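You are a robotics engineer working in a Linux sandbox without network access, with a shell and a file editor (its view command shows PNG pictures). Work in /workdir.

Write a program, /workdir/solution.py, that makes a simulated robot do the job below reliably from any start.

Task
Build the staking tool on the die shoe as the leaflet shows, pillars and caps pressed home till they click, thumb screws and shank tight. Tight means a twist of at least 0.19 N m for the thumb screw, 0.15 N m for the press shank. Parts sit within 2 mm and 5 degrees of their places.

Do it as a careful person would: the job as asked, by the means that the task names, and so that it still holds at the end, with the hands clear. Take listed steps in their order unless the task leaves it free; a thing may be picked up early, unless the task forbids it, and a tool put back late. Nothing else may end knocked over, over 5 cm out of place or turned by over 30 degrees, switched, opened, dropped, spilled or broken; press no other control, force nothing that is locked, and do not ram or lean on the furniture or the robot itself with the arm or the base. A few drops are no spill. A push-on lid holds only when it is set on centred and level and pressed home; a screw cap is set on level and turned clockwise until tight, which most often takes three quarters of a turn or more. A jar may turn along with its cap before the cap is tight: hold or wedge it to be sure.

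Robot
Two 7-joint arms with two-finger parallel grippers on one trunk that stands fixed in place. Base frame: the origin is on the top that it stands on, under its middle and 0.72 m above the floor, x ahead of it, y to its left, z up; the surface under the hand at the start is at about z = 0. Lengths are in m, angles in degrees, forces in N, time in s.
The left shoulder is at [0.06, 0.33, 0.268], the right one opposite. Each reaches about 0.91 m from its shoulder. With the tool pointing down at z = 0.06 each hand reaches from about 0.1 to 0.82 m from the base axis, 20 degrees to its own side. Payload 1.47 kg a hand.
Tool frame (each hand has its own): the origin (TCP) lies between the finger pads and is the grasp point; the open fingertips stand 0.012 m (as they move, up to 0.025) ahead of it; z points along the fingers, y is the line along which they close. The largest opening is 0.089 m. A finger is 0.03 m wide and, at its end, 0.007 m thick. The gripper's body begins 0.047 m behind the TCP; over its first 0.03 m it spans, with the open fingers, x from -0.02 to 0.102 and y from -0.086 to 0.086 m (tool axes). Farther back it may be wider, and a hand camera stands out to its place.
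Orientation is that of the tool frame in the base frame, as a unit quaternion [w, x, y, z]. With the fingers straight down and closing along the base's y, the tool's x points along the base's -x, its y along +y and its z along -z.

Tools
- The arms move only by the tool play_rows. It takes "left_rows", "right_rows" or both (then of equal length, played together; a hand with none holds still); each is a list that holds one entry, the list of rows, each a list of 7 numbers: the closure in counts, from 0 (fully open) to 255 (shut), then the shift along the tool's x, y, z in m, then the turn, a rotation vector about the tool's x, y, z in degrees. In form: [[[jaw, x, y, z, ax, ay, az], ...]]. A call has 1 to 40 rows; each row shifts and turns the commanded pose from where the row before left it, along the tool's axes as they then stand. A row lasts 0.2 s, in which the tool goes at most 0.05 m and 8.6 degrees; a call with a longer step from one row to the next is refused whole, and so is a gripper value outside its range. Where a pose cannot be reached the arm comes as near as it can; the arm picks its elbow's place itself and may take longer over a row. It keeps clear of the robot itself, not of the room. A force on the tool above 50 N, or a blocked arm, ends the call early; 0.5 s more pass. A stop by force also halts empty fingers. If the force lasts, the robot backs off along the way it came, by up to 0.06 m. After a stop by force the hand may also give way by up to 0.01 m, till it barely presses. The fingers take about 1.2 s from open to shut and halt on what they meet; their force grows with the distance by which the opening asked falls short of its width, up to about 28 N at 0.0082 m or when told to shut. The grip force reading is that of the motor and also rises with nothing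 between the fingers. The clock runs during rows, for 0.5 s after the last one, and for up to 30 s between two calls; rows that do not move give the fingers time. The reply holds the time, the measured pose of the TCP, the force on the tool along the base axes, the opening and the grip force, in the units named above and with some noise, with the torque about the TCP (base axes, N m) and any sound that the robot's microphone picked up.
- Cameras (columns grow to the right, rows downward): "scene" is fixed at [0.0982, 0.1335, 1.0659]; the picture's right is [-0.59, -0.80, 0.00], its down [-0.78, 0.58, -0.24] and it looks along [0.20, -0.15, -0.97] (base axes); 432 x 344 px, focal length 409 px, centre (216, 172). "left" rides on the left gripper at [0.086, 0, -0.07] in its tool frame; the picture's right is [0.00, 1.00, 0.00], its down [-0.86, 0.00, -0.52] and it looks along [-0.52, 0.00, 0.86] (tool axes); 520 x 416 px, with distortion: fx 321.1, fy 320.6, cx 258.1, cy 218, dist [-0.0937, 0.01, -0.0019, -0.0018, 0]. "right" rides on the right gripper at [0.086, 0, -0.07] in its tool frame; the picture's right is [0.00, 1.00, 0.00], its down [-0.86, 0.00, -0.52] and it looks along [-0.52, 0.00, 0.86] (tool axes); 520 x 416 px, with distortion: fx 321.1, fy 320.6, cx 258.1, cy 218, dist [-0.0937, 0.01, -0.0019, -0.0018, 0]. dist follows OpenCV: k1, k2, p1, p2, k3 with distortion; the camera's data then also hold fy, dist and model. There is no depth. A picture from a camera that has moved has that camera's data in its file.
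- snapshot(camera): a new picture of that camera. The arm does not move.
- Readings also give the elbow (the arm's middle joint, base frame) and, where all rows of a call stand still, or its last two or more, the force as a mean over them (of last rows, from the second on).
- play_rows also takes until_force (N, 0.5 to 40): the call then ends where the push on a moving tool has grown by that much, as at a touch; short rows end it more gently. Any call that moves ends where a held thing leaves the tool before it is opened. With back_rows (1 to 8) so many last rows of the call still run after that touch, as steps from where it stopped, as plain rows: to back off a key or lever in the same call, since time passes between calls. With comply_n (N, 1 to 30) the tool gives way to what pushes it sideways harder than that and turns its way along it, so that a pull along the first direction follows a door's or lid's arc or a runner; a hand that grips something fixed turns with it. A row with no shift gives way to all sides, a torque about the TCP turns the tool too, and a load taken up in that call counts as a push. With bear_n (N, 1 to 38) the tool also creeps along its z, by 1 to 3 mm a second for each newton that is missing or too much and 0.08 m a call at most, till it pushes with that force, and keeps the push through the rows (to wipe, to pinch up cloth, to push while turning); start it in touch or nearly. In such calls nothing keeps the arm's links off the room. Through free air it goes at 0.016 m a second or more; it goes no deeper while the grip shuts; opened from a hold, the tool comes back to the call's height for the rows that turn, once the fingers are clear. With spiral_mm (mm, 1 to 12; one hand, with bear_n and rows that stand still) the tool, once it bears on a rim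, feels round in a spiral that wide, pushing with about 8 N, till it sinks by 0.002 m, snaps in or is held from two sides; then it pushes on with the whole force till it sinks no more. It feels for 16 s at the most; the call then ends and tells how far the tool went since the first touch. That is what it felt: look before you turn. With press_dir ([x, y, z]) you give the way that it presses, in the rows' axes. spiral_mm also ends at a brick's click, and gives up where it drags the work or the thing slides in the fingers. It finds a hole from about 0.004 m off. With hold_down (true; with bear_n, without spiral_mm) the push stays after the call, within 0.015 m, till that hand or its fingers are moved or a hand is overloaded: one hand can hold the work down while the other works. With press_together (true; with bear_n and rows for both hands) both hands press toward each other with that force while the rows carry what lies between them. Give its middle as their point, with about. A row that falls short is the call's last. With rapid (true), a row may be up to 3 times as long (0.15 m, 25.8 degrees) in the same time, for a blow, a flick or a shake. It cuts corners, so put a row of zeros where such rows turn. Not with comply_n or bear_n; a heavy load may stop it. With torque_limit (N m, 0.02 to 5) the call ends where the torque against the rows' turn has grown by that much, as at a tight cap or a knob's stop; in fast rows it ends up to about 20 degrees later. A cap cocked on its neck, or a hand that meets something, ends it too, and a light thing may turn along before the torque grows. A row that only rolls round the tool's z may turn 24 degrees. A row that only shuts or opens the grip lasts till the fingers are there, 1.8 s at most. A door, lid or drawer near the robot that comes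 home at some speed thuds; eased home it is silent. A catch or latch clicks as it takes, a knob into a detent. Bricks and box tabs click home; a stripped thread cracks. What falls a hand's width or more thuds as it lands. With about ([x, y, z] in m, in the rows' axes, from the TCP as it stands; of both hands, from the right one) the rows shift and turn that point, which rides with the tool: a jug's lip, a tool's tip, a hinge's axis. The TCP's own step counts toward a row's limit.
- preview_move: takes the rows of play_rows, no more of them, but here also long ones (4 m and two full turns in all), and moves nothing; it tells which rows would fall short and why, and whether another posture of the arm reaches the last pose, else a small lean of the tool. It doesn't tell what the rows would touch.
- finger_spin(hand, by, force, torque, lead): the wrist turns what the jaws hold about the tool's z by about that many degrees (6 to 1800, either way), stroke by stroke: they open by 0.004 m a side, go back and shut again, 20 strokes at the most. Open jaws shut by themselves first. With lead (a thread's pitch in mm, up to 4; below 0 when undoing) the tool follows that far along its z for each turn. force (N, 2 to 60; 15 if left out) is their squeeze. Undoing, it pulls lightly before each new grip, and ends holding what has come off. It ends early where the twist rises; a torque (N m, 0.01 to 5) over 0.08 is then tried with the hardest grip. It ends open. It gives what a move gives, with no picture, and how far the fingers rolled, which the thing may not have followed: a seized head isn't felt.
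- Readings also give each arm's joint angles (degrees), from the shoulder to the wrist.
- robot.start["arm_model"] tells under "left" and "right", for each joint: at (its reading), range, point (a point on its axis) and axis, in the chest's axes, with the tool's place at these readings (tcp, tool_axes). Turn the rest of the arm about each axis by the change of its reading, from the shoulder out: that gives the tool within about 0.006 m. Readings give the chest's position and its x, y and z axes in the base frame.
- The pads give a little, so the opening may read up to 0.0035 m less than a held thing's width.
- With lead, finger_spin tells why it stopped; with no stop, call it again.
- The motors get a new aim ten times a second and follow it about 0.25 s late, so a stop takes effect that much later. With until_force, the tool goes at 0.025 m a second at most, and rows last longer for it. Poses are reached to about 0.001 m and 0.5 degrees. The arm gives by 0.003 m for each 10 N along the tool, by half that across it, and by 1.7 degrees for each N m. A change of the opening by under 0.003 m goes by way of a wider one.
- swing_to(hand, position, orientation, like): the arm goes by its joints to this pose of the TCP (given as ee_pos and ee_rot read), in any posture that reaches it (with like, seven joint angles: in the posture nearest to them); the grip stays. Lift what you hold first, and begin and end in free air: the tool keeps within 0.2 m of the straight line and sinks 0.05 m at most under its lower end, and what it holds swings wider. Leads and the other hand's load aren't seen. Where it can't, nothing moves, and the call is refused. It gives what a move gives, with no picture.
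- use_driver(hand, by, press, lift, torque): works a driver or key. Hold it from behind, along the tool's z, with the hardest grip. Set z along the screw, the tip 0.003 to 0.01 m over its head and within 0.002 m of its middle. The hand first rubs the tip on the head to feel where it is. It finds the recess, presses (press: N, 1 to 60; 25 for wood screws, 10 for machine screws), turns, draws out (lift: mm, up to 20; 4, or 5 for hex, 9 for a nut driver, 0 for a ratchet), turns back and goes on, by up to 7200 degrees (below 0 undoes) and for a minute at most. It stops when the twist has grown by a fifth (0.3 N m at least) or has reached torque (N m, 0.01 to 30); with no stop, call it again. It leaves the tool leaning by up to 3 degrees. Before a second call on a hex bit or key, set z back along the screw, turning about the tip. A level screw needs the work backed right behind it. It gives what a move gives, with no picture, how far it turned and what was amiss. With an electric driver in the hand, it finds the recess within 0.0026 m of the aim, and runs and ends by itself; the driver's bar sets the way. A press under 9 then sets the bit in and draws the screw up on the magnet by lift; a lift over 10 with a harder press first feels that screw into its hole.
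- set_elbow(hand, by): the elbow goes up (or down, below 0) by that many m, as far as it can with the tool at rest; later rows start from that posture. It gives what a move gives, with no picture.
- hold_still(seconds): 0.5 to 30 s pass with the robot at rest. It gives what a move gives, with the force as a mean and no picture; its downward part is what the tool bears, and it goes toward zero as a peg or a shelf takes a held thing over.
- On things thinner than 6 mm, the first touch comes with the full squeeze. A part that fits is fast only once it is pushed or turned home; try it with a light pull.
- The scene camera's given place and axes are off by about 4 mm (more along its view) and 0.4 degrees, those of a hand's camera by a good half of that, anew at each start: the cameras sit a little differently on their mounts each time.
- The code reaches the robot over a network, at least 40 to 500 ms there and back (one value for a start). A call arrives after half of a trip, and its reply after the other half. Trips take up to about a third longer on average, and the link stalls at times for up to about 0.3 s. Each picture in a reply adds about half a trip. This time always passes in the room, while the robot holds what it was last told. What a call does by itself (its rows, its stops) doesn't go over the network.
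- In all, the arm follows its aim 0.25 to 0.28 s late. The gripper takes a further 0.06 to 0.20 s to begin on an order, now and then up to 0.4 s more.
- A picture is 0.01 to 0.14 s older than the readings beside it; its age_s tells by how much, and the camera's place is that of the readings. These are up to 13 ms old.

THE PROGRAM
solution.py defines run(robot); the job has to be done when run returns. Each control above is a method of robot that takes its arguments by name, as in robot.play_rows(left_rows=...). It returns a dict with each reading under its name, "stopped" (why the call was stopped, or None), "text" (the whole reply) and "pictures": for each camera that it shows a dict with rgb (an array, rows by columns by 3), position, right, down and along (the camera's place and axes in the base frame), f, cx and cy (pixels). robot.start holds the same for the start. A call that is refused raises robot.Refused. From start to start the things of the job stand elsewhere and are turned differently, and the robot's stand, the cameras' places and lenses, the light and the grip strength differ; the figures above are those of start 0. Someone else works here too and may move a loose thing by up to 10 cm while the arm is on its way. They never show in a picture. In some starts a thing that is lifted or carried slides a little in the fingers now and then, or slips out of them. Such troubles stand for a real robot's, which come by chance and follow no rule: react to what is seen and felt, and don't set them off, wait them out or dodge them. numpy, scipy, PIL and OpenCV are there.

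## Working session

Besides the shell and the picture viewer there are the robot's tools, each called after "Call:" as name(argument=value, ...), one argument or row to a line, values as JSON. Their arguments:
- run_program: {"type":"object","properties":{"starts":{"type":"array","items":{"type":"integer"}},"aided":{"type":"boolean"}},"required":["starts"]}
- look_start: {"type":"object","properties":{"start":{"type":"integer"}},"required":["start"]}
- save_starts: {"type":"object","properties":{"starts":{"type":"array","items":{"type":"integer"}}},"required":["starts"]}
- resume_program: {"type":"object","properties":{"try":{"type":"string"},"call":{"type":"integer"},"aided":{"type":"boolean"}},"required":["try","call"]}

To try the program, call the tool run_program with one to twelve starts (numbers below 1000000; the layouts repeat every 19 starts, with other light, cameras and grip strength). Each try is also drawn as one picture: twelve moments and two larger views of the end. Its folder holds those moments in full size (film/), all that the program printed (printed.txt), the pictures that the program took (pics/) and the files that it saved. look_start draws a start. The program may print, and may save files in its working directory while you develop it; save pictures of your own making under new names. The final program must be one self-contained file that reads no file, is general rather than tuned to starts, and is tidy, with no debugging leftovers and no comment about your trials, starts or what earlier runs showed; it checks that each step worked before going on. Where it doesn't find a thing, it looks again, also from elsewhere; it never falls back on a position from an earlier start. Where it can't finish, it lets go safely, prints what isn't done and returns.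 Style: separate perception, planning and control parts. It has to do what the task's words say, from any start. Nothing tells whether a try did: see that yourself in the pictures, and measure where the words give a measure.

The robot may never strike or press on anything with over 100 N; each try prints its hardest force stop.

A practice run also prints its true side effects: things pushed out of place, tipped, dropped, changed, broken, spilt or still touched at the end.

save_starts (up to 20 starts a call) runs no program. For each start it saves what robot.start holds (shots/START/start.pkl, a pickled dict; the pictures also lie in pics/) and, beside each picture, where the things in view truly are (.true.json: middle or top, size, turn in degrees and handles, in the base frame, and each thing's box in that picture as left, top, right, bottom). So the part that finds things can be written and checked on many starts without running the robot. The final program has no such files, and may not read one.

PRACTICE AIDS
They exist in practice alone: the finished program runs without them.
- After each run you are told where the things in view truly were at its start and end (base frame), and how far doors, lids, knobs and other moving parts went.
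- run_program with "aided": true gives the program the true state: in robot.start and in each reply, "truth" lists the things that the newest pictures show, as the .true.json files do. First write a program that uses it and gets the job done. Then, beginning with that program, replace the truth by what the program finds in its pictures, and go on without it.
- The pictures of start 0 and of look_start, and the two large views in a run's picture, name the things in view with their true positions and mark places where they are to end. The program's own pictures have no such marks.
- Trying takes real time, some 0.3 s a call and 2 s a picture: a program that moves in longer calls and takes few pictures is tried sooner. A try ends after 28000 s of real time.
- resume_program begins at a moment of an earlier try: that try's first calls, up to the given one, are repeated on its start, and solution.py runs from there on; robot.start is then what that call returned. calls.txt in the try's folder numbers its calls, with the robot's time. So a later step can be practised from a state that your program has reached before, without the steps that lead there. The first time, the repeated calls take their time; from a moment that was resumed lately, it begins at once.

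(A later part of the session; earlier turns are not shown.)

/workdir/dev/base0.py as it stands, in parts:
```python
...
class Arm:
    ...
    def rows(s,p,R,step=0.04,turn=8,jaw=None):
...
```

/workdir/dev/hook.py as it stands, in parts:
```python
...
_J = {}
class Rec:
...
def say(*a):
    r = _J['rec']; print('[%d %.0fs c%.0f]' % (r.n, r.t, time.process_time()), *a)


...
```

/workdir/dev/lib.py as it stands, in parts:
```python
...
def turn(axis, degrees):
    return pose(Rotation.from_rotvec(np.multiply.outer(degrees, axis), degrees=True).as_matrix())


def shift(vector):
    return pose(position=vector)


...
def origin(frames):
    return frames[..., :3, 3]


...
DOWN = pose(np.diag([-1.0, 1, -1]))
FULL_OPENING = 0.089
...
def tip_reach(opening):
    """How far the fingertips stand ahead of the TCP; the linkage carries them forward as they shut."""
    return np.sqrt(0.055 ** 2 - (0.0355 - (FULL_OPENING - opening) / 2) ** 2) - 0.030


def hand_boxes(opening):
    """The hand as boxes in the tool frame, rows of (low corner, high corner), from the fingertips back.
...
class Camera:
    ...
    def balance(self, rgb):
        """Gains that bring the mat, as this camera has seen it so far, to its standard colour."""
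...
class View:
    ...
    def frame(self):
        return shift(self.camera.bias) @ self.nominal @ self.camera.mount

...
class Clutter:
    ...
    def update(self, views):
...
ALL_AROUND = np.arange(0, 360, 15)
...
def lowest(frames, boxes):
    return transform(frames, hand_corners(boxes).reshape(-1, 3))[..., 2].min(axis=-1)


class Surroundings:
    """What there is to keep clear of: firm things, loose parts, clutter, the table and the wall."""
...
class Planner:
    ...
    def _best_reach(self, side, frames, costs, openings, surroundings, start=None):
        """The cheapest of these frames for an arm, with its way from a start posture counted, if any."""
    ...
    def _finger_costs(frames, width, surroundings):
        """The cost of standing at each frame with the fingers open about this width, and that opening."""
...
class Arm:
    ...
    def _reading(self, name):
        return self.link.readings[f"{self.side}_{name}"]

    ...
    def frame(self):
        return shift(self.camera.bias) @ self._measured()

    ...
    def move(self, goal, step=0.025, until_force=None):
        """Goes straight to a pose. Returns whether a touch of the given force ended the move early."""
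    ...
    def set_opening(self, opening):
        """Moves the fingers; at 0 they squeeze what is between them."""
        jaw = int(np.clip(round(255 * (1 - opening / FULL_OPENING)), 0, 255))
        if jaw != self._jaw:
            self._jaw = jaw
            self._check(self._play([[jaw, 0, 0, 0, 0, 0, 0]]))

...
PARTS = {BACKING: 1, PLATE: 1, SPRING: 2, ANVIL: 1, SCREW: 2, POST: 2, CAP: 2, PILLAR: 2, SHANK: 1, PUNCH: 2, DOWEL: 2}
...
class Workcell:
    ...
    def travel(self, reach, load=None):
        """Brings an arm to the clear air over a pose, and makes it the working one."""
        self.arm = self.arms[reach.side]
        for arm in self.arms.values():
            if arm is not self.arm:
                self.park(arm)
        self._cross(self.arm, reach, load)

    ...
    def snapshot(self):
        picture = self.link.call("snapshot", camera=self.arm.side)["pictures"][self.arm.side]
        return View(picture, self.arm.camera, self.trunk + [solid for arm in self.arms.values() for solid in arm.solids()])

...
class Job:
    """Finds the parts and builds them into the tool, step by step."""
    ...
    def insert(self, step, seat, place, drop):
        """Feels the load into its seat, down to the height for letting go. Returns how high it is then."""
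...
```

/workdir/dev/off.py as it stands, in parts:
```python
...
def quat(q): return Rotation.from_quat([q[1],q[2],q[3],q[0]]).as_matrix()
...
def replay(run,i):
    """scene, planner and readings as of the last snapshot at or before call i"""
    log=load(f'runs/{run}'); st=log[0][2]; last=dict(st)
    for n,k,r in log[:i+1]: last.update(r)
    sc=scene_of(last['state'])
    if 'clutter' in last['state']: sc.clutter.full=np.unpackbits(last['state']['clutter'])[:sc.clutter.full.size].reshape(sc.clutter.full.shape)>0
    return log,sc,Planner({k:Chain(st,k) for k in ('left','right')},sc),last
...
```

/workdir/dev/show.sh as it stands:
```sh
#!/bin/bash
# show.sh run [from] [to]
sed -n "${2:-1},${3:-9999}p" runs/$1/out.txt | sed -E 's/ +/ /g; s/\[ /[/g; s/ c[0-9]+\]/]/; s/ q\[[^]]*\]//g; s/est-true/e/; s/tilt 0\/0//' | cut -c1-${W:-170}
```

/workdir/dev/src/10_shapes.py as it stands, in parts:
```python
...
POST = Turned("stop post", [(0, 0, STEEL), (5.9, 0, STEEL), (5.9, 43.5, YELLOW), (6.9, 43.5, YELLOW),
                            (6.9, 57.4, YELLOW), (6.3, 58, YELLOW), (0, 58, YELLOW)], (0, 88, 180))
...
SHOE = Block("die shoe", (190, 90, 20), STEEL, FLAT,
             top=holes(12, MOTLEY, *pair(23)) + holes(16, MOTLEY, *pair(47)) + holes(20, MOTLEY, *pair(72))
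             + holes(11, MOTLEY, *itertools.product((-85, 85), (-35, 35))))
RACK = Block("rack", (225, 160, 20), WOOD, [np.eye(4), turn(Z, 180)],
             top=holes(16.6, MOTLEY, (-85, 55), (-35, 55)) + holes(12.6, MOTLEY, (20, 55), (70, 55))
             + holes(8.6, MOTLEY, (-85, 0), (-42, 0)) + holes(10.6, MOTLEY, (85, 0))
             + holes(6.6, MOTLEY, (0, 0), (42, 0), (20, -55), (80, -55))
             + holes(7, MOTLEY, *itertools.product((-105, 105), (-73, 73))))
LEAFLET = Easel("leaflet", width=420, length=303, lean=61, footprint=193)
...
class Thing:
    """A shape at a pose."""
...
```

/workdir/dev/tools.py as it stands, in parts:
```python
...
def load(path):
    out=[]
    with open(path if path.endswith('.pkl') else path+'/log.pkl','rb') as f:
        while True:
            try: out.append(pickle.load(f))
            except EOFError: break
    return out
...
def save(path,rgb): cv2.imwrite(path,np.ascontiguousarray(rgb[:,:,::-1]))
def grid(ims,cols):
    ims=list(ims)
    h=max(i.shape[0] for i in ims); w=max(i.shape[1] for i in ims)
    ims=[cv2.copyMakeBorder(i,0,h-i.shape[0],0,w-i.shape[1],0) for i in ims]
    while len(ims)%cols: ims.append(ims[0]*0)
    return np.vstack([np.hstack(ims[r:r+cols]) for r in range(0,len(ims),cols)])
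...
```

```bash
cd /workdir; ls runs/014_start17 runs/014_start12 | head -40; grep -n "stuck\|Trouble" runs/014_start17/out.txt | head -5; W=170 dev/show.sh 014_start17 | grep -n "post" | head -30
```

```text
runs/014_start12:
calls.txt
film
film.png
log.pkl
out.txt
pics
printed.txt
solution.py

runs/014_start17:
calls.txt
film
film.png
log.pkl
out.txt
pics
printed.txt
solution.py
11:Trouble with the dowel pin: the robot refused: it found no way there; nothing moved
62:Trouble with the stop post: it is stuck
67:Trouble with the stop post: it is no longer between the fingers
72:Trouble with the stop post: it is no longer between the fingers
77:Trouble with the stop post: it is stuck
47:[230 493s] settle post m0.96 q0.75 d[0.1 0.2 0.6] r0.4 e [-0.7 0.4 0.6] 
48:[230 493s] relocate post[326 102 29] t0 moved 0.2 e [-0.8 0.3 0. ] 
50:[235 502s] settle post m0.29 q0.47 d[-0.1 0.1 0. ] r0.0 e [-0.9 0.4 0. ] 
52:[242 511s] track post q0.32 d[-0.3 0. 0.2] r0.7 e [-0.6 0.3 -0.4] tilt 1/0
56:[249 520s] settle post m0.38 q0.66 d[0. -0. 0.] r0.0 e [-0.6 0.1 0. ] 
57:Done: fit the stop post
58:[256 531s] settle post m1.03 q0.90 d[0. -0. 5.3] r1.0 e [-0.5 -0.1 0.3] tilt 1/0
59:[256 531s] relocate post[318 442 34] t1 moved 6.0 e [-0.5 -0.1 0.3] tilt 1/0
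61:[261 545s] settle post m0.33 q0.56 d[0.5 0.1 0. ] r0.0 e [0. 0.1 0.3] tilt 1/0
62:Trouble with the stop post: it is stuck
63:[270 557s] settle post m1.08 q0.94 d[-0.1 0.1 5.2] r0.6 e [-0.7 0.2 0.2] tilt 1/0
64:[270 557s] relocate post[317 442 34] t1 moved 0.4 e [-0.7 0.2 0.2] tilt 1/0
66:[276 579s] settle post m-0.12 q-0.27 d[0.4 0.3 0. ] r0.0 e [-0.3 0.5 0.2] tilt 1/0
67:Trouble with the stop post: it is no longer between the fingers
68:[282 588s] settle post m1.02 q0.90 d[0.1 -0.3 -0.1] r0.6 e [-0.6 -0.1 0.1] 
69:[282 588s] relocate post[317 442 34] t0 moved 0.4 e [-0.6 -0.1 0.1] 
71:[288 612s] settle post m-0.14 q-0.34 d[-0.5 0.4 0. ] r0.0 e [-1.1 0.3 0.1] 
72:Trouble with the stop post: it is no longer between the fingers
73:[294 620s] settle post m0.98 q0.86 d[0. -0.1 5.1] r0.8 e [-0.7 0.1 0.1] tilt 1/0
74:[294 620s] relocate post[317 442 34] t1 moved 0.2 e [-0.7 0.1 0.1] tilt 1/0
76:[300 645s] settle post m0.09 q0.27 d[-0.3 -0. 0. ] r0.0 e [-1. 0.1 0.1] tilt 1/0
77:Trouble with the stop post: it is stuck
78:[309 657s] settle post m1.06 q0.92 d[0.4 -0.1 -0. ] r0.6 e [-0.2 0. 0. ] tilt 1/0
79:[309 657s] relocate post[318 442 34] t1 moved 0.5 e [-0.2 0. 0. ] tilt 1/0
81:[316 697s] settle post m0.43 q0.68 d[-0.3 -0.4 0. ] r0.0 e [-0.6 -0.4 0. ] tilt 1/0
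82:Trouble with the stop post: it is stuck
83:[325 710s] settle post m1.12 q0.96 d[0.3 -0.2 5.3] r0.7 e [-0.3 -0.1 0.3] tilt 1/0
84:[325 710s] relocate post[318 442 34] t1 moved 0.3 e [-0.3 -0.1 0.3] tilt 1/0
86:[337 780s] settle post m0.22 q0.48 d[-0. -0.1 0. ] r0.0 e [-0.4 -0.2 0.3] tilt 1/0
87:Trouble with the stop post: it is stuck
```

```bash
cd /workdir; sed -n 245,268p runs/014_start17/calls.txt | cut -c1-200; ls shots/17 shots/17/pics
```

```text
245 517.1 s play_rows
246 518.3 s play_rows
247 519.5 s play_rows
248 520.5 s play_rows
249 520.6 s snapshot
250 522.4 s play_rows
251 524.3 s play_rows
252 525.9 s swing_to
253 527.4 s swing_to
254 527.5 s snapshot
255 530.8 s swing_to
256 530.9 s snapshot
257 539.8 s play_rows
258 541.8 s swing_to
259 541.8 s preview_move
260 545.0 s play_rows
261 545.1 s snapshot
262 546.8 s play_rows
263 547.9 s play_rows
264 548.9 s play_rows
265 550.9 s play_rows
266 552.6 s play_rows
267 553.6 s swing_to
268 553.7 s snapshot
shots/17:
pics
start.pkl

shots/17/pics:
000_left.json
000_left.png
000_left.true.json
000_right.json
000_right.png
000_right.true.json
000_scene.json
000_scene.png
000_scene.true.json
```

```bash
cd /workdir; export OMP_NUM_THREADS=1 OPENBLAS_NUM_THREADS=1; cat > tmp/b1.py <<'E'
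import sys; sys.path.insert(0,'/workdir/dev')
from off import *
log=load('runs/014_start17')
ims=[]
for i in (254,256,261,268):
    n,k,r=log[i]; ims.append(r['pictures'][k['camera']]['rgb'])
save(grid(ims,2),'tmp/b1.png') if 0 else cv2.imwrite('tmp/b1.png',np.vstack([np.hstack(ims[:2]),np.hstack(ims[2:])])[...,::-1])
for i in range(260,267):
    n,k,r=log[i]; print(i,n,r.get('stopped'),r.get('left_force'),r.get('left_ee_pos'),r.get('left_opening'),r.get('heard'))
for t in log[256][2]['truth']: print(t['name'],t['centre'],t['tilt'],t['yaw'])
E
python tmp/b1.py
```

```text
260 play_rows None [0.7, 0.2, 0.3] [0.3217, 0.4432, 0.0746] 0.0273 None
261 snapshot None None None None None
262 play_rows None [-0.3, 0.2, -0.3] [0.3217, 0.4434, 0.0747] 0.0149 None
263 play_rows stopped in row 3 (left hand): the force on the tool changed by as much as was asked; the commanded pose now lies on the row's line, as far along as the tool got [-0.4, -0.2, 0.7] [0.3217, 0.4434, 0.0747] 0.0149 None
264 play_rows None [0.2, 0.5, -0.6] [0.3216, 0.4433, 0.0747] 0.0201 None
265 play_rows None [0.9, -0.4, 0.0] [0.3223, 0.444, 0.1262] 0.0201 None
266 play_rows None [-0.2, 0.2, 0.4] [0.3225, 0.444, 0.1263] 0.0882 None
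anvil block [0.268, 0.15, 0.028] 0 90.0
punch plate [0.416, 0.038, 0.006] 0 -105.0
backing plate [0.218, -0.269, 0.008] 0 142.0
dowel pin [0.268, 0.173, 0.019] 1 -89.0
stop post [0.268, 0.103, 0.033] 0 -117.0
die spring [0.391, 0.164, 0.024] 0 67.0
staking punch [0.184, 0.284, 0.004] 86 -13.0
dowel pin [0.268, 0.127, 0.019] 1 -58.0
stop post [0.318, 0.442, 0.034] 0 -138.0
die spring [0.131, -0.187, 0.024] 0 -108.0
staking punch [0.362, 0.214, 0.004] 86 68.0
guide pillar [0.373, 0.485, 0.05] 0 -90.0
thumb screw [0.501, 0.461, 0.02] 0 73.0
pillar cap [0.437, -0.179, 0.008] 0 164.0
guide pillar [0.373, 0.435, 0.05] 0 -90.0
thumb screw [0.158, 0.072, 0.02] 0 -108.0
```

View /workdir/tmp/b1.png

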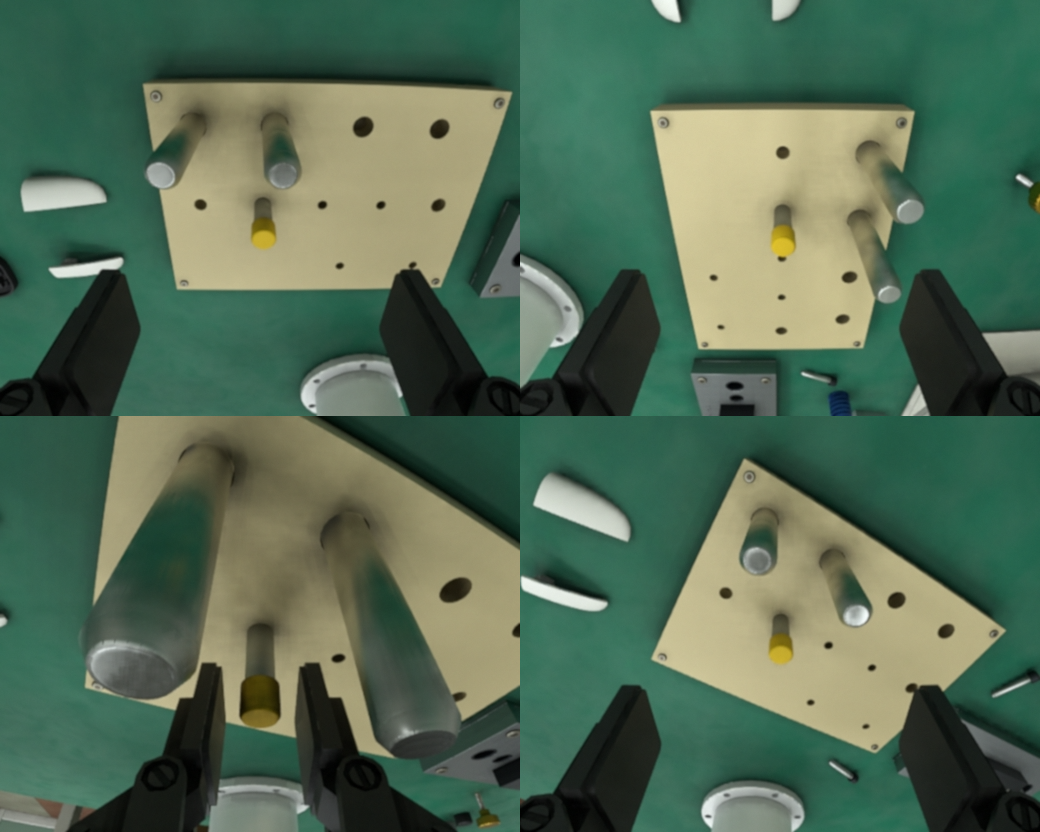

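```bash
cd /workdir; python - <<'E'
import json,glob,numpy as np
for s in range(19):
    T={}
    for f in glob.glob(f'shots/{s}/pics/*.true.json'):
        d=json.load(open(f))
        d=d if isinstance(d,list) else d.get('things',d)
        for t in d: T[(t['name'],tuple(t.get('centre',t.get('middle',[0]))))]=t
    if s==0: print({k[0] for k in T}); print(list(T.values())[0])
    out=[]
    for (n,c),t in T.items():
        z=round(c[2]*1000) if len(c)>2 else 0
        if (n,z) in [('stop post',33),('stop post',34),('guide pillar',50),('dowel pin',19),('dowel pin',20),('staking punch',26),('staking punch',27)] or (z>25 and n not in('stop post','guide pillar')): out.append((n.split()[-1],[round(x*1000) for x in c]))
    print(s,out)
E
```

```text
{'stop post', 'backing plate', 'pillar cap', 'die spring', 'thumb screw', 'anvil block', 'punch plate', 'staking punch', 'guide pillar', 'dowel pin'}
{'name': 'anvil block', 'centre': [0.424, -0.009, 0.008], 'size': [0.068, 0.04, 0.016], 'yaw': 169.0, 'tilt': 0, 'foot_top_z': [0.0, 0.016], 'box': [120, 122, 156, 180]}
0 [('pillar', [423, 285, 50]), ('pillar', [423, 235, 50])]
1 [('pillar', [423, 535, 50]), ('pillar', [423, 485, 50])]
2 [('pillar', [423, 385, 50]), ('pillar', [423, 335, 50])]
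3 [('pillar', [323, 485, 50]), ('pillar', [323, 435, 50])]
4 [('pillar', [373, 435, 50]), ('pillar', [373, 385, 50])]
5 [('pillar', [373, 485, 50]), ('pillar', [373, 435, 50]), ('shank', [397, 576, 28]), ('leaflet', [577, 150, 133])]
6 [('pillar', [423, 285, 50]), ('pillar', [423, 235, 50])]
7 [('pillar', [423, 385, 50]), ('pillar', [423, 335, 50])]
8 [('pillar', [373, 235, 50]), ('pillar', [373, 185, 50]), ('shank', [438, -207, 28]), ('leaflet', [580, -125, 133])]
9 [('pillar', [423, 285, 50]), ('pillar', [423, 235, 50])]
10 [('pillar', [373, 335, 50]), ('pillar', [373, 285, 50])]
11 [('pillar', [373, 435, 50]), ('pillar', [373, 385, 50])]
12 [('pillar', [373, 435, 50]), ('pillar', [373, 385, 50])]
13 [('pillar', [423, 385, 50]), ('pillar', [423, 335, 50]), ('shank', [456, -53, 28])]
14 [('pillar', [423, 535, 50]), ('pillar', [423, 485, 50])]
15 [('pillar', [423, 385, 50]), ('pillar', [423, 335, 50])]
16 [('pillar', [423, 185, 50]), ('pillar', [423, 135, 50])]
17 [('post', [318, 442, 34]), ('pillar', [373, 485, 50]), ('pillar', [373, 435, 50])]
18 [('pillar', [323, 435, 50]), ('pillar', [323, 385, 50])]
```

```bash
cd /workdir; cat > solution.py <<'E'
import numpy as np
def run(robot):
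    def p(rows,**k):
        r=robot.play_rows(left_rows=[rows],**k)
        print(rows[0],len(rows),k,(r['stopped'] or '')[:60],r['left_ee_pos'],r['left_force'],r['left_torque'],r['left_opening'],r.get('heard'))
        return r
    for i in range(8):
        p([[255,0,0,-0.001,0,0,0]]*1+[[255,0,0,0,0,0,0]]*2)
    robot.snapshot(camera='left')
    for i in range(3):
        p([[255,0,0,0,0,0,5]]*4+[[255,0,0,0,0,0,0]]*2)
        p([[255,0,0,-0.001,0,0,-5]]*4+[[255,0,0,0,0,0,0]]*2)
    robot.snapshot(camera='left')
E
```

```text
(no output)
```

Call:
resume_program(
  try="014_start17",
  call=262,
  aided=true,
)

```text
start 17: the program ran to its end; ended at 565 s after 16 calls; force stops 0; side effects: none; picture: runs/016_start17/film.png
truly, at the start (base frame, m): anvil block middle [0.273, -0.113, 0.008], turned 104.0 degrees; punch plate middle [0.416, 0.038, 0.006], turned -105.0 degrees; backing plate middle [0.218, -0.269, 0.008], turned 142.0 degrees; dowel pin middle [0.444, 0.284, 0.015], turned -40.0 degrees; stop post middle [0.327, 0.102, 0.029], turned -116.0 degrees; die spring middle [0.391, 0.164, 0.024], turned 67.0 degrees; staking punch middle [0.184, 0.284, 0.004], turned -13.0 degrees; stop post middle [0.318, 0.442, 0.034], turned -138.0 degrees; die spring middle [0.131, -0.187, 0.024], turned -108.0 degrees; staking punch middle [0.362, 0.214, 0.004], turned 68.0 degrees; guide pillar middle [0.373, 0.485, 0.05], turned -90.0 degrees; thumb screw middle [0.501, 0.461, 0.02], turned 73.0 degrees; pillar cap middle [0.437, -0.179, 0.008], turned 164.0 degrees; guide pillar middle [0.373, 0.435, 0.05], turned -90.0 degrees; thumb screw middle [0.158, 0.072, 0.02], turned -108.0 degrees; pillar cap middle [0.082, 0.007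, 0.008], turned -27.0 degrees
truly, at the end (base frame, m): anvil block middle [0.268, 0.15, 0.028], turned 90.0 degrees; punch plate middle [0.416, 0.038, 0.006], turned -105.0 degrees; backing plate middle [0.218, -0.269, 0.008], turned 142.0 degrees; stop post middle [0.268, 0.103, 0.033], turned -116.0 degrees; die spring middle [0.391, 0.164, 0.024], turned 67.0 degrees; staking punch middle [0.184, 0.284, 0.004], turned -13.0 degrees; stop post middle [0.318, 0.442, 0.035], turned -135.0 degrees; die spring middle [0.131, -0.187, 0.024], turned -108.0 degrees; staking punch middle [0.362, 0.214, 0.004], turned 68.0 degrees; guide pillar middle [0.373, 0.485, 0.05], turned -90.0 degrees; thumb screw middle [0.501, 0.461, 0.02], turned 73.0 degrees; pillar cap middle [0.437, -0.179, 0.008], turned 164.0 degrees; guide pillar middle [0.373, 0.435, 0.05], turned -90.0 degrees; thumb screw middle [0.158, 0.072, 0.02], turned -108.0 degrees; pillar cap middle [0.082, 0.007, 0.008], turned -27.0 degrees; press shank middle [0.318, 0.03, 0.028], turned -90.0 degrees
[255, 0, 0, -0.001, 0, 0, 0] 3 {}  [0.3216, 0.4433, 0.0746] [2.4, 1.7, -4.2] [0.06, -0.05, 0.16] 0.0147 None
[255, 0, 0, -0.001, 0, 0, 0] 3 {}  [0.3217, 0.4433, 0.0746] [-1.1, 0.1, -5.1] [0.01, 0.03, 0.15] 0.0147 None
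[255, 0, 0, -0.001, 0, 0, 0] 3 {}  [0.3216, 0.4434, 0.0747] [2.5, -2.7, -8.2] [0.0, -0.05, 0.15] 0.0147 None
[255, 0, 0, -0.001, 0, 0, 0] 3 {}  [0.3216, 0.4434, 0.0748] [2.6, -1.9, -11.5] [-0.02, -0.1, 0.14] 0.0147 None
[255, 0, 0, -0.001, 0, 0, 0] 3 {}  [0.3216, 0.4434, 0.075] [3.3, -2.0, -13.5] [-0.01, -0.14, 0.11] 0.0147 None
[255, 0, 0, -0.001, 0, 0, 0] 3 {}  [0.3216, 0.4435, 0.0751] [1.4, -1.7, -12.6] [-0.01, -0.13, 0.11] 0.0147 None
[255, 0, 0, -0.001, 0, 0, 0] 3 {}  [0.3218, 0.4435, 0.0765] [0.8, -3.3, -17.0] [-0.03, -0.07, 0.11] 0.0147 None
[255, 0, 0, -0.001, 0, 0, 0] 3 {}  [0.3217, 0.4436, 0.078] [1.1, -3.0, -16.9] [0.0, -0.04, 0.09] 0.0147 None
[255, 0, 0, 0, 0, 0, 5] 6 {}  [0.3225, 0.4439, 0.0806] [-2.0, -1.1, -11.6] [0.14, 0.04, 0.08] 0.0149 None
[255, 0, 0, -0.001, 0, 0, -5] 6 {}  [0.3225, 0.4439, 0.0837] [-1.6, -4.4, -13.8] [-0.05, -0.02, 0.02] 0.0148 None
[255, 0, 0, 0, 0, 0, 5] 6 {} stopped in row 4 (left hand): the held thing left the tool;  [0.326, 0.4457, 0.0896] [0.6, 0.3, 0.8] [0.01, 0.04, 0.01] 0.0003 None
[255, 0, 0, -0.001, 0, 0, -5] 6 {}  [0.3264, 0.4457, 0.0922] [-0.1, -0.4, -0.1] [-0.01, 0.02, -0.03] 0.0003 None
[255, 0, 0, 0, 0, 0, 5] 6 {}  [0.3264, 0.4455, 0.0926] [-0.4, -0.3, -0.2] [-0.01, -0.03, -0.02] 0.0003 None
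[255, 0, 0, -0.001, 0, 0, -5] 6 {}  [0.3272, 0.446, 0.0961] [0.8, 0.2, -0.2] [-0.01, -0.02, 0.01] 0.0003 None
```

```bash
cd /workdir; sed -n 58,62p runs/014_start17/out.txt | cut -c1-260; python - <<'E'
import sys; sys.path.insert(0,'/workdir/dev')
from off import *
log=load('runs/014_start17')
r=log[262][2]; print(quat(r['left_ee_rot']), r['text'])
E
grep -n "POST =\|PUNCH =\|SCREW =\|DOWEL =\|RACK =\|PILLAR =" -A2 dev/src/10_shapes.py
```

```text
[256 531s c155]     settle post m1.03 q0.90 d[ 0.  -0.   5.3] r1.0 est-true [-0.5 -0.1  0.3] tilt 1/0
[256 531s c155]     relocate post[318 442  34] t1 moved 6.0 est-true [-0.5 -0.1  0.3] tilt 1/0
[256 531s c161]     transfer cost 1.2 grip c1.0 tip[ 1.9 16.2] drop0.0 | l c0.0 lean14 op27 q[-23  -9   0 153   0  50   1] | l c0.2 lean15 op27 q[ 32 -14   0 159   1  51   2]
[261 545s c161]     settle post m0.33 q0.56 d[0.5 0.1 0. ] r0.0 est-true [0.  0.1 0.3] tilt 1/0
Trouble with the stop post: it is stuck
[[ 0.88  0.42 -0.22]
 [ 0.41 -0.91 -0.1 ]
 [-0.24 -0.   -0.97]] time_s: 546.8
left_ee_pos: [0.3217, 0.4434, 0.0747]
left_ee_rot: [0.024, 0.969, 0.213, -0.12]
left_force: [-0.3, 0.2, -0.3]
left_mean force: [-0.16, 0.32, 0.19]
left_torque: [-0.03, -0.02, 0.16]
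left_opening: 0.0149
left_finger_force: 27.8
left_joint angles: [-22.1, -8.4, -1.3, 152.7, -0.2, 49.8, 1.6]
left_elbow: [0.0679, 0.3331, 0.5644]
right_ee_pos: [0.2609, -0.7794, 0.3478]
right_ee_rot: [0.002, 0.966, 0.259, 0.0]
right_force: [-0.1, 0.0, -0.3]
right_mean force: [-0.05, -0.17, -0.02]
right_torque: [-0.01, 0.01, 0.0]
right_opening: 0.0883
right_finger_force: 0.1
right_joint angles: [-63.4, 2.7, -2.6, 94.2, 0.0, 82.9, -95.9]
right_elbow: [0.0895, -0.3872, 0.5556]
left joints allow a turn about the tool's z of: [180.0, -180.0]
chest position: [0.0, 0.0002, 0.2679]
chest axes: [[1.0, 0.0, 0.0], [0.0, 1.0, 0.0], [0.0, 0.0, 1.0]]
224:DOWEL = Turned("dowel pin", [(0, 0, STEEL), (3, 0, STEEL), (4, 1.5, STEEL), (4, 28.5, STEEL),
225-                             (3, 30, STEEL), (0, 30, STEEL)], (0, 90), reversible=True)
226:POST = Turned("stop post", [(0, 0, STEEL), (5.9, 0, STEEL), (5.9, 43.5, YELLOW), (6.9, 43.5, YELLOW),
227-                            (6.9, 57.4, YELLOW), (6.3, 58, YELLOW), (0, 58, YELLOW)], (0, 88, 180))
228:PILLAR = Turned("guide pillar", [(0, 0, STEEL), (6, 0, STEEL), (7.8, 4, STEEL), (7.8, 88, STEEL),
229-                                 (6, 92, STEEL), (0, 92, STEEL)], (0, 90), reversible=True)
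230-SPRING = Turned("die spring", [(8.5, 0, BLUE), (12.7, 0, BLUE), (12.7, 48, BLUE), (8.5, 48, BLUE),
--
232:PUNCH = Turned("staking punch", [(0, 0, STEEL), (1.5, 0, STEEL), (2.9, 4, STEEL), (2.9, 36, BLACK),
233-                                 (5, 36, BLACK), (5, 44, BLACK), (0, 44, BLACK)], (0, 86, 180))
234:SCREW = Turned("thumb screw", [(0, 0, STEEL), (2.8, 0, STEEL), (2.8, 21, GOLD), (6, 21, GOLD), (6, 29.5, GOLD),
235-                               (11.6, 29.5, GOLD), (11.6, 39, GOLD), (0, 39, GOLD)], (0, 72, 90, 180))
236-SHANK = Turned("press shank", [(0, 0, STEEL), (5, 0, STEEL), (5, 7, STEEL), (12.5, 7, STEEL),
--
255:RACK = Block("rack", (225, 160, 20), WOOD, [np.eye(4), turn(Z, 180)],
256-             top=holes(16.6, MOTLEY, (-85, 55), (-35, 55)) + holes(12.6, MOTLEY, (20, 55), (70, 55))
257-             + holes(8.6, MOTLEY, (-85, 0), (-42, 0)) + holes(10.6, MOTLEY, (85, 0))
```

```bash
cd /workdir; cat > solution.py <<'E'
import numpy as np
def run(robot):
    def p(rows,**k):
        r=robot.play_rows(left_rows=[rows],**k)
        print(len(rows),(r['stopped'] or '')[:60],r['left_ee_pos'],r['left_force'],r['left_torque'],r['left_opening'],r.get('heard'))
        return r
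    up=np.array([-0.24,0,-0.97]); ax=np.array([0.97,0,-0.24]); about=[0.0112,0,0.0618]
    row=lambda lift,ang:[255,*(up*lift).tolist(),*(ax*ang).tolist()]
    z0=robot.start['left_ee_pos'][2]; cmd=0
    for amp in (2,3,3,4,4,4,5,5,5,5,5,5):
        z=p([row(0,0)]*2)['left_ee_pos'][2]
        lift=z-z0+0.003-cmd; cmd+=lift
        print('amp',amp,'risen',round((z-z0)*1000,1))
        p([row(lift,0),row(0,amp),row(0,0),row(0,0)],about=about)
        p([row(0,-amp),row(0,-amp),row(0,0),row(0,0),row(0,amp),row(0,amp),row(0,0)]*3+[row(0,-amp)],about=about)
    robot.snapshot(camera='left')
E
```

```text
(no output)
```

Call:
resume_program(
  try="014_start17",
  call=262,
  aided=true,
)

```text
start 17: the program ran to its end; ended at 629 s after 37 calls; force stops 0; side effects: none; picture: runs/017_start17/film.png
truly, at the start (base frame, m): anvil block middle [0.273, -0.113, 0.008], turned 104.0 degrees; punch plate middle [0.416, 0.038, 0.006], turned -105.0 degrees; backing plate middle [0.218, -0.269, 0.008], turned 142.0 degrees; dowel pin middle [0.444, 0.284, 0.015], turned -40.0 degrees; stop post middle [0.327, 0.102, 0.029], turned -116.0 degrees; die spring middle [0.391, 0.164, 0.024], turned 67.0 degrees; staking punch middle [0.184, 0.284, 0.004], turned -13.0 degrees; stop post middle [0.318, 0.442, 0.034], turned -138.0 degrees; die spring middle [0.131, -0.187, 0.024], turned -108.0 degrees; staking punch middle [0.362, 0.214, 0.004], turned 68.0 degrees; guide pillar middle [0.373, 0.485, 0.05], turned -90.0 degrees; thumb screw middle [0.501, 0.461, 0.02], turned 73.0 degrees; pillar cap middle [0.437, -0.179, 0.008], turned 164.0 degrees; guide pillar middle [0.373, 0.435, 0.05], turned -90.0 degrees; thumb screw middle [0.158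, 0.072, 0.02], turned -108.0 degrees; pillar cap middle [0.082, 0.007, 0.008], turned -27.0 degrees
truly, at the end (base frame, m): anvil block middle [0.268, 0.15, 0.028], turned 90.0 degrees; punch plate middle [0.416, 0.038, 0.006], turned -105.0 degrees; backing plate middle [0.218, -0.269, 0.008], turned 142.0 degrees; stop post middle [0.268, 0.103, 0.033], turned -116.0 degrees; die spring middle [0.391, 0.164, 0.024], turned 67.0 degrees; staking punch middle [0.184, 0.284, 0.004], turned -13.0 degrees; stop post middle [0.318, 0.442, 0.034], turned -135.0 degrees; die spring middle [0.131, -0.187, 0.024], turned -108.0 degrees; staking punch middle [0.362, 0.214, 0.004], turned 68.0 degrees; guide pillar middle [0.373, 0.485, 0.05], turned -90.0 degrees; thumb screw middle [0.501, 0.461, 0.02], turned 73.0 degrees; pillar cap middle [0.437, -0.179, 0.008], turned 164.0 degrees; guide pillar middle [0.373, 0.435, 0.05], turned -90.0 degrees; thumb screw middle [0.158, 0.072, 0.02], turned -108.0 degrees; pillar cap middle [0.082, 0.007, 0.008], turned -27.0 degrees; press shank middle [0.318, 0.03, 0.028], turned -90.0 degrees
0.01, 0.06, 0.1] 0.0147 None
amp 3 risen 5.9
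4  [0.3221, 0.4421, 0.0808] [0.9, 3.5, -8.2] [0.0, -0.08, 0.03] 0.0147 None
22  [0.3218, 0.4432, 0.084] [0.1, -0.9, -1.8] [0.1, -0.01, 0.01] 0.0147 None
2  [0.3217, 0.4433, 0.084] [1.3, -1.1, -2.5] [0.03, -0.02, 0.09] 0.0147 None
amp 4 risen 9.4
4  [0.3223, 0.4415, 0.0841] [-3.1, 6.5, -4.0] [0.15, 0.06, 0.07] 0.0147 None
22 stopped in row 7 (left hand): the held thing left the tool;  [0.3229, 0.4441, 0.0887] [-0.5, 0.3, 0.5] [0.0, 0.03, -0.03] 0.0001 None
2  [0.3225, 0.4448, 0.0887] [-0.1, -0.6, -0.4] [-0.01, -0.01, -0.01] 0.0001 None
amp 4 risen 14.1
4  [0.3242, 0.4404, 0.0934] [0.0, -0.9, -0.2] [0.01, -0.01, 0.01] 0.0001 None
22  [0.323, 0.4444, 0.0929] [0.0, 0.3, -0.2] [-0.01, -0.03, 0.01] 0.0001 None
2  [0.3232, 0.4445, 0.0931] [-0.5, 0.4, 0.3] [-0.01, 0.01, 0.03] 0.0001 None
amp 4 risen 18.5
4  [0.3246, 0.4406, 0.0969] [0.1, -0.3, -0.4] [-0.03, 0.0, 0.0] 0.0001 None
22  [0.3223, 0.4441, 0.0981] [0.4, 0.3, -0.1] [0.01, 0.03, 0.01] 0.0001 None
2  [0.3225, 0.4442, 0.0981] [-0.5, 0.5, -0.2] [0.0, -0.02, -0.01] 0.0001 None
amp 5 risen 23.5
4  [0.324, 0.4399, 0.1037] [-0.5, 0.8, 0.0] [0.0, 0.05, 0.04] 0.0001 None
22  [0.3231, 0.4445, 0.1032] [-0.4, -0.3, 0.3] [-0.03, -0.01, -0.03] 0.0001 None
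2  [0.323, 0.4445, 0.1032] [-0.2, 0.3, -0.5] [0.02, -0.01, 0.0] 0.0001 None
amp 5 risen 28.6
4  [0.3247, 0.4396, 0.1076] [0.2, -1.1, 0.0] [-0.04, 0.05, -0.03] 0.0001 None
22  [0.3226, 0.4451, 0.1082] [-1.2, -0.5, -0.3] [-0.03, 0.01, 0.0] 0.0001 None
2  [0.3226, 0.4452, 0.1085] [0.0, 1.6, -0.8] [-0.01, 0.01, -0.04] 0.0001 None
amp 5 risen 33.9
4  [0.325, 0.4402, 0.1132] [0.5, 0.0, 0.0] [0.02, 0.0, -0.03] 0.0001 None
22  [0.3235, 0.4448, 0.1139] [-0.8, 0.0, 0.5] [0.03, -0.02, 0.02] 0.0001 None
2  [0.3234, 0.4449, 0.1139] [-0.1, 0.3, -0.1] [-0.02, -0.03, -0.01] 0.0001 None
amp 5 risen 39.3
4  [0.3242, 0.4396, 0.1187] [0.9, 0.3, -0.1] [0.03, -0.01, 0.02] 0.0001 None
22  [0.3237, 0.444, 0.1174] [0.1, -1.3, -0.1] [-0.01, -0.02, -0.01] 0.0001 None
2  [0.3236, 0.444, 0.1174] [0.2, 0.0, 0.0] [0.01, -0.01, 0.01] 0.0001 None
amp 5 risen 42.8
4  [0.3256, 0.4397, 0.1215] [-0.4, 0.0, 0.4] [0.03, -0.02, -0.02] 0.0001 None
22  [0.3226, 0.445, 0.1221] [0.8, 0.7, 0.6] [0.02, -0.01, 0.01] 0.0001 None
2  [0.3225, 0.4449, 0.122] [-0.1, -0.6, -0.1] [0.01, 0.02, 0.03] 0.0001 None
amp 5 risen 47.4
4  [0.3248, 0.4403, 0.1262] [-0.7, -0.2, 0.4] [-0.01, 0.0, 0.0] 0.0001 None
22  [0.3226, 0.4454, 0.1272] [0.1, 0.5, 0.2] [-0.01, 0.04, 0.01] 0.0001 None
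```

```bash
cd /workdir; grep -n "class Camera" -A62 dev/src/20_vision.py; cat dev/tools.py | head -30; cat dev/build.py
```

```text
43:class Camera:
44-    """A hand camera: its lens, its colour balance, the error of its mount and that of its arm."""
45-
46-    def __init__(self, picture):
47-        lens = np.array([[picture["f"], 0, picture["cx"]], [0, picture["fy"], picture["cy"]], [0, 0, 1]])
48-        ideal = np.array([[FOCAL, 0, PRINCIPAL[0]], [0, FOCAL, PRINCIPAL[1]], [0, 0, 1]])
49-        self.maps = cv2.initUndistortRectifyMap(lens, np.array(picture["dist"]), None, ideal,
50-                                                (WIDTH, HEIGHT), cv2.CV_32FC1)
51-        rows, columns = picture["rgb"].shape[:2]
52-        u, v = (part[::2, ::2] for part in self.maps)
53-        self.blind = (u < 3) | (u > columns - 4) | (v < 3) | (v > rows - 4)
54-        self.mount, self.bias = np.eye(4), np.zeros(3)
55-        self.mat_colours = []
56-
57-    def balance(self, rgb):
58-        """Gains that bring the mat, as this camera has seen it so far, to its standard colour."""
59-        pixels = rgb[::4, ::4].reshape(-1, 3).astype(float)
60-        red, green, blue = pixels.T
61-        mat = pixels[(green > 30) & (red < 0.72 * green) & (blue < 0.98 * green) & (blue > 0.55 * green)]
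62-        if len(mat) > 0.1 * len(pixels):
63-            self.mat_colours.append(np.median(mat, axis=0))
64-        return MAT_COLOUR / np.median(self.mat_colours or [MAT_COLOUR], axis=0)
65-
66-
67-class View:
68-    """One picture, with maps of its colours and edges and a drawing of what is known to be in it."""
69-
70-    RAYS = np.dstack([(np.indices((HEIGHT, WIDTH))[::-1, ::2, ::2].transpose(1, 2, 0) + 0.5 - PRINCIPAL) / FOCAL,
71-                      np.ones((HEIGHT // 2, WIDTH // 2))]).astype(np.float32)
72-
73-    def __init__(self, picture, camera, robot_solids):
74-        self.camera, self.robot_solids = camera, robot_solids
75-        axes = np.column_stack([picture["right"], picture["down"], picture["along"]])
76-        self.nominal = pose(Rotation.from_matrix(axes).as_matrix(), picture["position"])
77-        self.image = cv2.remap(picture["rgb"], *camera.maps, cv2.INTER_CUBIC, borderMode=cv2.BORDER_REPLICATE)
78-        self.gains = camera.balance(picture["rgb"]).astype(np.float32)
79-        balanced = cv2.GaussianBlur(np.minimum(self.image * self.gains, 255 * self.gains.min()), (0, 0), 0.7)
80-        self.codes = self._colour_codes(balanced)
81-        self.edges = self._edge_map(balanced)
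82-        self.depth = self.expected = None
83-
84-    @staticmethod
85-    def _colour_codes(balanced):
86-        red, green, blue = cv2.split(np.log(balanced + DARK_FLOOR))
87-        mat = np.log(MAT_COLOUR + DARK_FLOOR)
88-        values = (red - green, blue - green, green - mat[1])
89-        bins = [np.clip((value - low) / step, 0, count - 1).astype(np.int32)
90-                for value, low, step, count in zip(values, COLOUR_LOW, COLOUR_STEP, COLOUR_BINS)]
91-        return np.ravel_multi_index(bins, COLOUR_BINS).astype(np.int32)
92-
93-    @staticmethod
94-    def _edge_map(balanced):
95-        """Thin edges of like strength, as cosine and sine of twice the angle of their normals."""
96-        tones = cv2.GaussianBlur(np.sqrt(balanced + DARK_FLOOR), (0, 0), 0.6)
97-        dx, dy = (cv2.Sobel(tones, cv2.CV_32F, *order, scale=1 / 8) for order in ((1, 0), (0, 1)))
98-        channels = np.ones((1, 3), np.float32)
99-        cosine, sine = cv2.transform(dx * dx - dy * dy, channels), cv2.transform(2 * dx * dy, channels)
100-        power = cv2.magnitude(cosine, sine)
101-        scale = 127 / (cv2.dilate(power, np.ones((5, 5), np.uint8)) + 0.03)
102-        return cv2.merge([cosine * scale, sine * scale]).astype(np.int8)
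103-
104-    @property
105-    def frame(self):
import pickle, numpy as np, cv2, json, glob, os
def load(path):
    out=[]
    with open(path if path.endswith('.pkl') else path+'/log.pkl','rb') as f:
        while True:
            try: out.append(pickle.load(f))
            except EOFError: break
    return out
def pics(log):
    return [(i,c,p) for i,(n,k,r) in enumerate(log) for c,p in r.get('pictures',{}).items()]
def proj(p,X):
    R=np.array([p['right'],p['down'],p['along']]); c=(np.asarray(X)-p['position'])@R.T
    x=c[...,0]/c[...,2]; y=c[...,1]/c[...,2]
    k1,k2,p1,p2,_=p.get('dist',np.zeros(5)); r=x*x+y*y; g=1+k1*r+k2*r*r
    return np.stack([p['f']*(x*g+2*p1*x*y+p2*(r+2*x*x))+p['cx'],p.get('fy',p['f'])*(y*g+p1*(r+2*y*y)+2*p2*x*y)+p['cy']],-1)
def ortho(p,c,z,w,h,res,yaw=0):
    a=np.radians(yaw); ex=np.array([np.cos(a),np.sin(a),0]); ey=np.array([-np.sin(a),np.cos(a),0])
    u,v=np.meshgrid(np.arange(-w/2,w/2,res),np.arange(-h/2,h/2,res))
    X=np.array([c[0],c[1],z])-u[...,None]*ey-v[...,None]*ex
    q=proj(p,X).astype(np.float32)
    return cv2.remap(p['rgb'],q[...,0],q[...,1],cv2.INTER_CUBIC)
def save(path,rgb): cv2.imwrite(path,np.ascontiguousarray(rgb[:,:,::-1]))
def grid(ims,cols):
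    ims=list(ims)
    h=max(i.shape[0] for i in ims); w=max(i.shape[1] for i in ims)
    ims=[cv2.copyMakeBorder(i,0,h-i.shape[0],0,w-i.shape[1],0) for i in ims]
    while len(ims)%cols: ims.append(ims[0]*0)
    return np.vstack([np.hstack(ims[r:r+cols]) for r in range(0,len(ims),cols)])
def plane(p,o,eu,ev,ur,vr,res,gridmm=10,gain=1.0):
    """Picture p seen on the plane o+u*eu+v*ev (v up), with a grid."""
import sys,glob
src=sorted(glob.glob('/workdir/dev/src/*.py'))
out=sys.argv[1] if len(sys.argv)>1 else '/workdir/dev/lib.py'
text=''.join(open(f).read() for f in src).rstrip()+'\n'
for extra in sys.argv[2:]: text+='\n\n'+open(extra).read()
open(out,'w').write(text)
```

```bash
cd /workdir; python - <<'E'
import sys; sys.path.insert(0,'dev')
s=open('dev/hook.py').read()
s=s.replace('''def run(robot):
    real = sys.stdout
    sys.stdout = open('out.txt', 'w', buffering=1)
    _J['rec'] = Rec(robot); job = _J['job'] = Job(_J['rec'])
''','''def _resume(robot):
    """RESUME = (run, call, tasks done): the job as it stood at that call of that run"""
    run, call, done = RESUME
    log = []
    with open('/workdir/runs/%s/log.pkl' % run, 'rb') as f:
        while len(log) <= call: log.append(pickle.load(f))
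    start = dict(log[0][2]); start.update({k: v for k, v in robot.start.items() if k != 'pictures'})
    start['arm_model'], start['chest position'] = log[0][2]['arm_model'], log[0][2]['chest position']
    rec = _J['rec'] = Rec(type('R', (), {'start': start, 'Refused': robot.Refused, '__getattr__': lambda s, n: getattr(robot, n)})())
    job = _J['job'] = Job(rec)
    for n, k, r in log:
        if n == 'snapshot': job.cell.arms[k['camera']].camera.balance(r['pictures'][k['camera']]['rgb']); state = r['state']; job.cell.arm = job.cell.arms[k['camera']]
    shapes = {s.name: s for s in list(PARTS) + [SHOE, RACK, LEAFLET]}
    for n, f, kind in state['things']: getattr(job.scene, kind).append(Thing(shapes[n], f.copy()))
    for side, arm in job.cell.arms.items():
        arm.camera.mount, arm.camera.bias = state['cams'][side]
        arm._jaw = 255 if start[side + '_finger_force'] > 15 else int(255 * (1 - arm.opening / FULL_OPENING))
    full = job.scene.clutter.full
    if 'clutter' in state: full[:] = np.unpackbits(state['clutter'])[:full.size].reshape(full.shape) > 0
    if state.get('load'): job.load = Thing(shapes[state['load'][0]], state['load'][1])
    for (task, step), thing in zip([t for t in job.tasks if t[0].__name__ == 'fit'], job.scene.built): job.fitted[step] = thing
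    del job.tasks[:done]
    job.explore = lambda: None
    return job


def run(robot):
    real = sys.stdout
    sys.stdout = open('out.txt', 'w', buffering=1)
    if 'RESUME' in globals(): job = _resume(robot)
    else: _J['rec'] = Rec(robot); job = _J['job'] = Job(_J['rec'])
''')
open('dev/hook.py','w').write(s)
E
cat > tmp/e2.py <<'E'
RESUME=('014_start17',256,4)
def experiment(job):
    P,sc,cell=job.planner,job.scene,job.cell
    post=[t for t in sc.loose if t.shape is POST][0]; post.frame=shift([.3178,.4422,.034])
    S=Surroundings(sc,P.trunk,without=post)
    best=None
    for lean in (50,60):
      for sg in (1,-1):
        # pad's upper side edge passes the axis 2.5 mm below the head
        T=turn(Y,sg*lean)@DOWN
        up=T[:3,0]*np.sign(T[2,0])
        tool=shift(np.array([0,0,.0435-.029-.004])-up*.015+T[:3,2]*(.008-tip_reach(.012)))@T
        frames=post.frame@turn(Z,ALL_AROUND)@tool
        costs,ops=P._finger_costs(frames,.014,S)
        r=P._best_reach('left',frames,costs,ops,S)
        say(lean,sg,r.cost)
        if best is None or r.cost<best.cost: best=r
    cell.travel(best); arm=cell.arm
    say(arm.move(best.frame,.005,until_force=5)); cell.snapshot(); arm.set_opening(0); cell.snapshot()
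    def st(): 
        r=cell.link.call('hold_still',seconds=3); say(origin(arm.frame)*1000,arm._reading('force'),np.array(arm._reading('torque'))*100,arm.opening*1000); return r
    for i in range(24):
        st()
        if arm._reading('force')[2]>-38: arm.move(shift(.002*Z)@arm.aim,.001)
        if not arm.holding: break
    cell.snapshot()
    say([t for t in _J['rec'].truth if t['name']=='stop post'])
E
python dev/build.py solution.py dev/hook.py tmp/e2.py
```

```text
(no output)
```

Call:
resume_program(
  try="014_start17",
  call=256,
  aided=true,
)

```text
start 17: the program ran to its end; ended at 528 s after 0 calls; force stops 0; side effects: none; picture: runs/018_start17/film.png
truly, at the start (base frame, m): anvil block middle [0.273, -0.113, 0.008], turned 104.0 degrees; punch plate middle [0.416, 0.038, 0.006], turned -105.0 degrees; backing plate middle [0.218, -0.269, 0.008], turned 142.0 degrees; dowel pin middle [0.444, 0.284, 0.015], turned -40.0 degrees; stop post middle [0.327, 0.102, 0.029], turned -116.0 degrees; die spring middle [0.391, 0.164, 0.024], turned 67.0 degrees; staking punch middle [0.184, 0.284, 0.004], turned -13.0 degrees; stop post middle [0.318, 0.442, 0.034], turned -138.0 degrees; die spring middle [0.131, -0.187, 0.024], turned -108.0 degrees; staking punch middle [0.362, 0.214, 0.004], turned 68.0 degrees; guide pillar middle [0.373, 0.485, 0.05], turned -90.0 degrees; thumb screw middle [0.501, 0.461, 0.02], turned 73.0 degrees; pillar cap middle [0.437, -0.179, 0.008], turned 164.0 degrees; guide pillar middle [0.373, 0.435, 0.05], turned -90.0 degrees; thumb screw middle [0.158, 0.072, 0.02], turned -108.0 degrees; pillar cap middle [0.082, 0.007, 0.008], turned -27.0 degrees
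truly, at the end (base frame, m): anvil block middle [0.268, 0.15, 0.028], turned 90.0 degrees; punch plate middle [0.416, 0.038, 0.006], turned -105.0 degrees; backing plate middle [0.218, -0.269, 0.008], turned 142.0 degrees; stop post middle [0.268, 0.103, 0.033], turned -116.0 degrees; die spring middle [0.391, 0.164, 0.024], turned 67.0 degrees; staking punch middle [0.184, 0.284, 0.004], turned -13.0 degrees; stop post middle [0.318, 0.442, 0.034], turned -138.0 degrees; die spring middle [0.131, -0.187, 0.024], turned -108.0 degrees; staking punch middle [0.362, 0.214, 0.004], turned 68.0 degrees; guide pillar middle [0.373, 0.485, 0.05], turned -90.0 degrees; thumb screw middle [0.501, 0.461, 0.02], turned 73.0 degrees; pillar cap middle [0.437, -0.179, 0.008], turned 164.0 degrees; guide pillar middle [0.373, 0.435, 0.05], turned -90.0 degrees; thumb screw middle [0.158, 0.072, 0.02], turned -108.0 degrees; pillar cap middle [0.082, 0.007, 0.008], turned -27.0 degrees; press shank middle [0.318, 0.03, 0.028], turned -90.0 degrees
Traceback (most recent call last):
  File "solution.py", line 1431, in _leg
    boxes = hand_boxes(goal.opening) + BOX_MARGINS
            ~~~~~~~~~~^^^^^^^^^^^^^^
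  File "solution.py", line 409, in hand_boxes
    inner, tip = opening / 2 / MM, tip_reach(opening) / MM
                 ~~~~~~~~^~~
TypeError: unsupported operand type(s) for /: 'NoneType' and 'int'
left 17 troubles 0
```

```bash
cd /workdir; head -8 runs/018_start17/out.txt; cat > tmp/b2.py <<'E'
import sys; sys.path.insert(0,'/workdir/dev')
from off import *
log,sc,P,last=replay('014_start17',256)
post=[t for t in sc.loose if t.shape is POST][0]; post.frame=shift([.3178,.4422,.034])
S=Surroundings(sc,P.trunk,without=post)
for lean in (35,45,55):
  for sg in (1,-1):
    for deep in (.002,.005):
        T=turn(Y,sg*lean)@DOWN
        up=T[:3,0]*np.sign(T[2,0])
        tool=shift(np.array([0,0,.0435-.029-.003])-up*.015+T[:3,2]*(deep-tip_reach(.012)))@T
        frames=post.frame@turn(Z,ALL_AROUND)@tool
        costs,ops=P._finger_costs(frames,.014,S)
        r=P._best_reach('left',frames,costs,ops,S)
        print(lean,sg,deep,lowest(frames[0],hand_boxes(.012)[:1]),costs.min(),r.cost)
E
python tmp/b2.py
```

```text
[0 0s c3] 50 1 inf
[0 0s c3] 50 -1 inf
[0 0s c3] 60 1 inf
[0 0s c3] 60 -1 inf
Traceback (most recent call last):
  File "solution.py", line 2190, in run
    globals().get('experiment', lambda job: job.run())(job)
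    ~~~~~~~~~~~~~~~~~~~~~~~~~~~~~~~~~~~~~~~~~~~~~~~~~~^^^^^
35 1 0.002 0.026654402820890637 0.013866444397424226 1.267521481936995
35 1 0.005 0.02419694668802366 0.1818391299556004 1.437246370698221
35 -1 0.002 0.026654402820890637 0.013866444397424226 0.9883537738341965
35 -1 0.005 0.02419694668802366 0.1818391299556004 1.1552586229137716
45 1 0.002 0.022872583002030475 0.49753054175746486 1.2777871071599562
45 1 0.005 0.020751262658470833 1.0792448928925729 2.0032502060022206
45 -1 0.002 0.022872583002030475 0.6923859421688331 0.9404188504460039
45 -1 0.005 0.020751262658470833 1.0792448928925729 1.727500316074281
55 1 0.002 0.01977828579862815 1.1827316294239063 2.183250435817233
55 1 0.005 0.018057556489575015 inf inf
55 -1 0.002 0.01977828579862815 inf inf
55 -1 0.005 0.018057556489575015 inf inf
```

```bash
cd /workdir; sed -i 's/for lean in (50,60)/for lean in (45,)/; s/.0435-.029-.004/.0435-.029-.003/; s/(.008-tip_reach/(.005-tip_reach/' tmp/e2.py; python dev/build.py solution.py dev/hook.py tmp/e2.py
```

```text
(no output)
```

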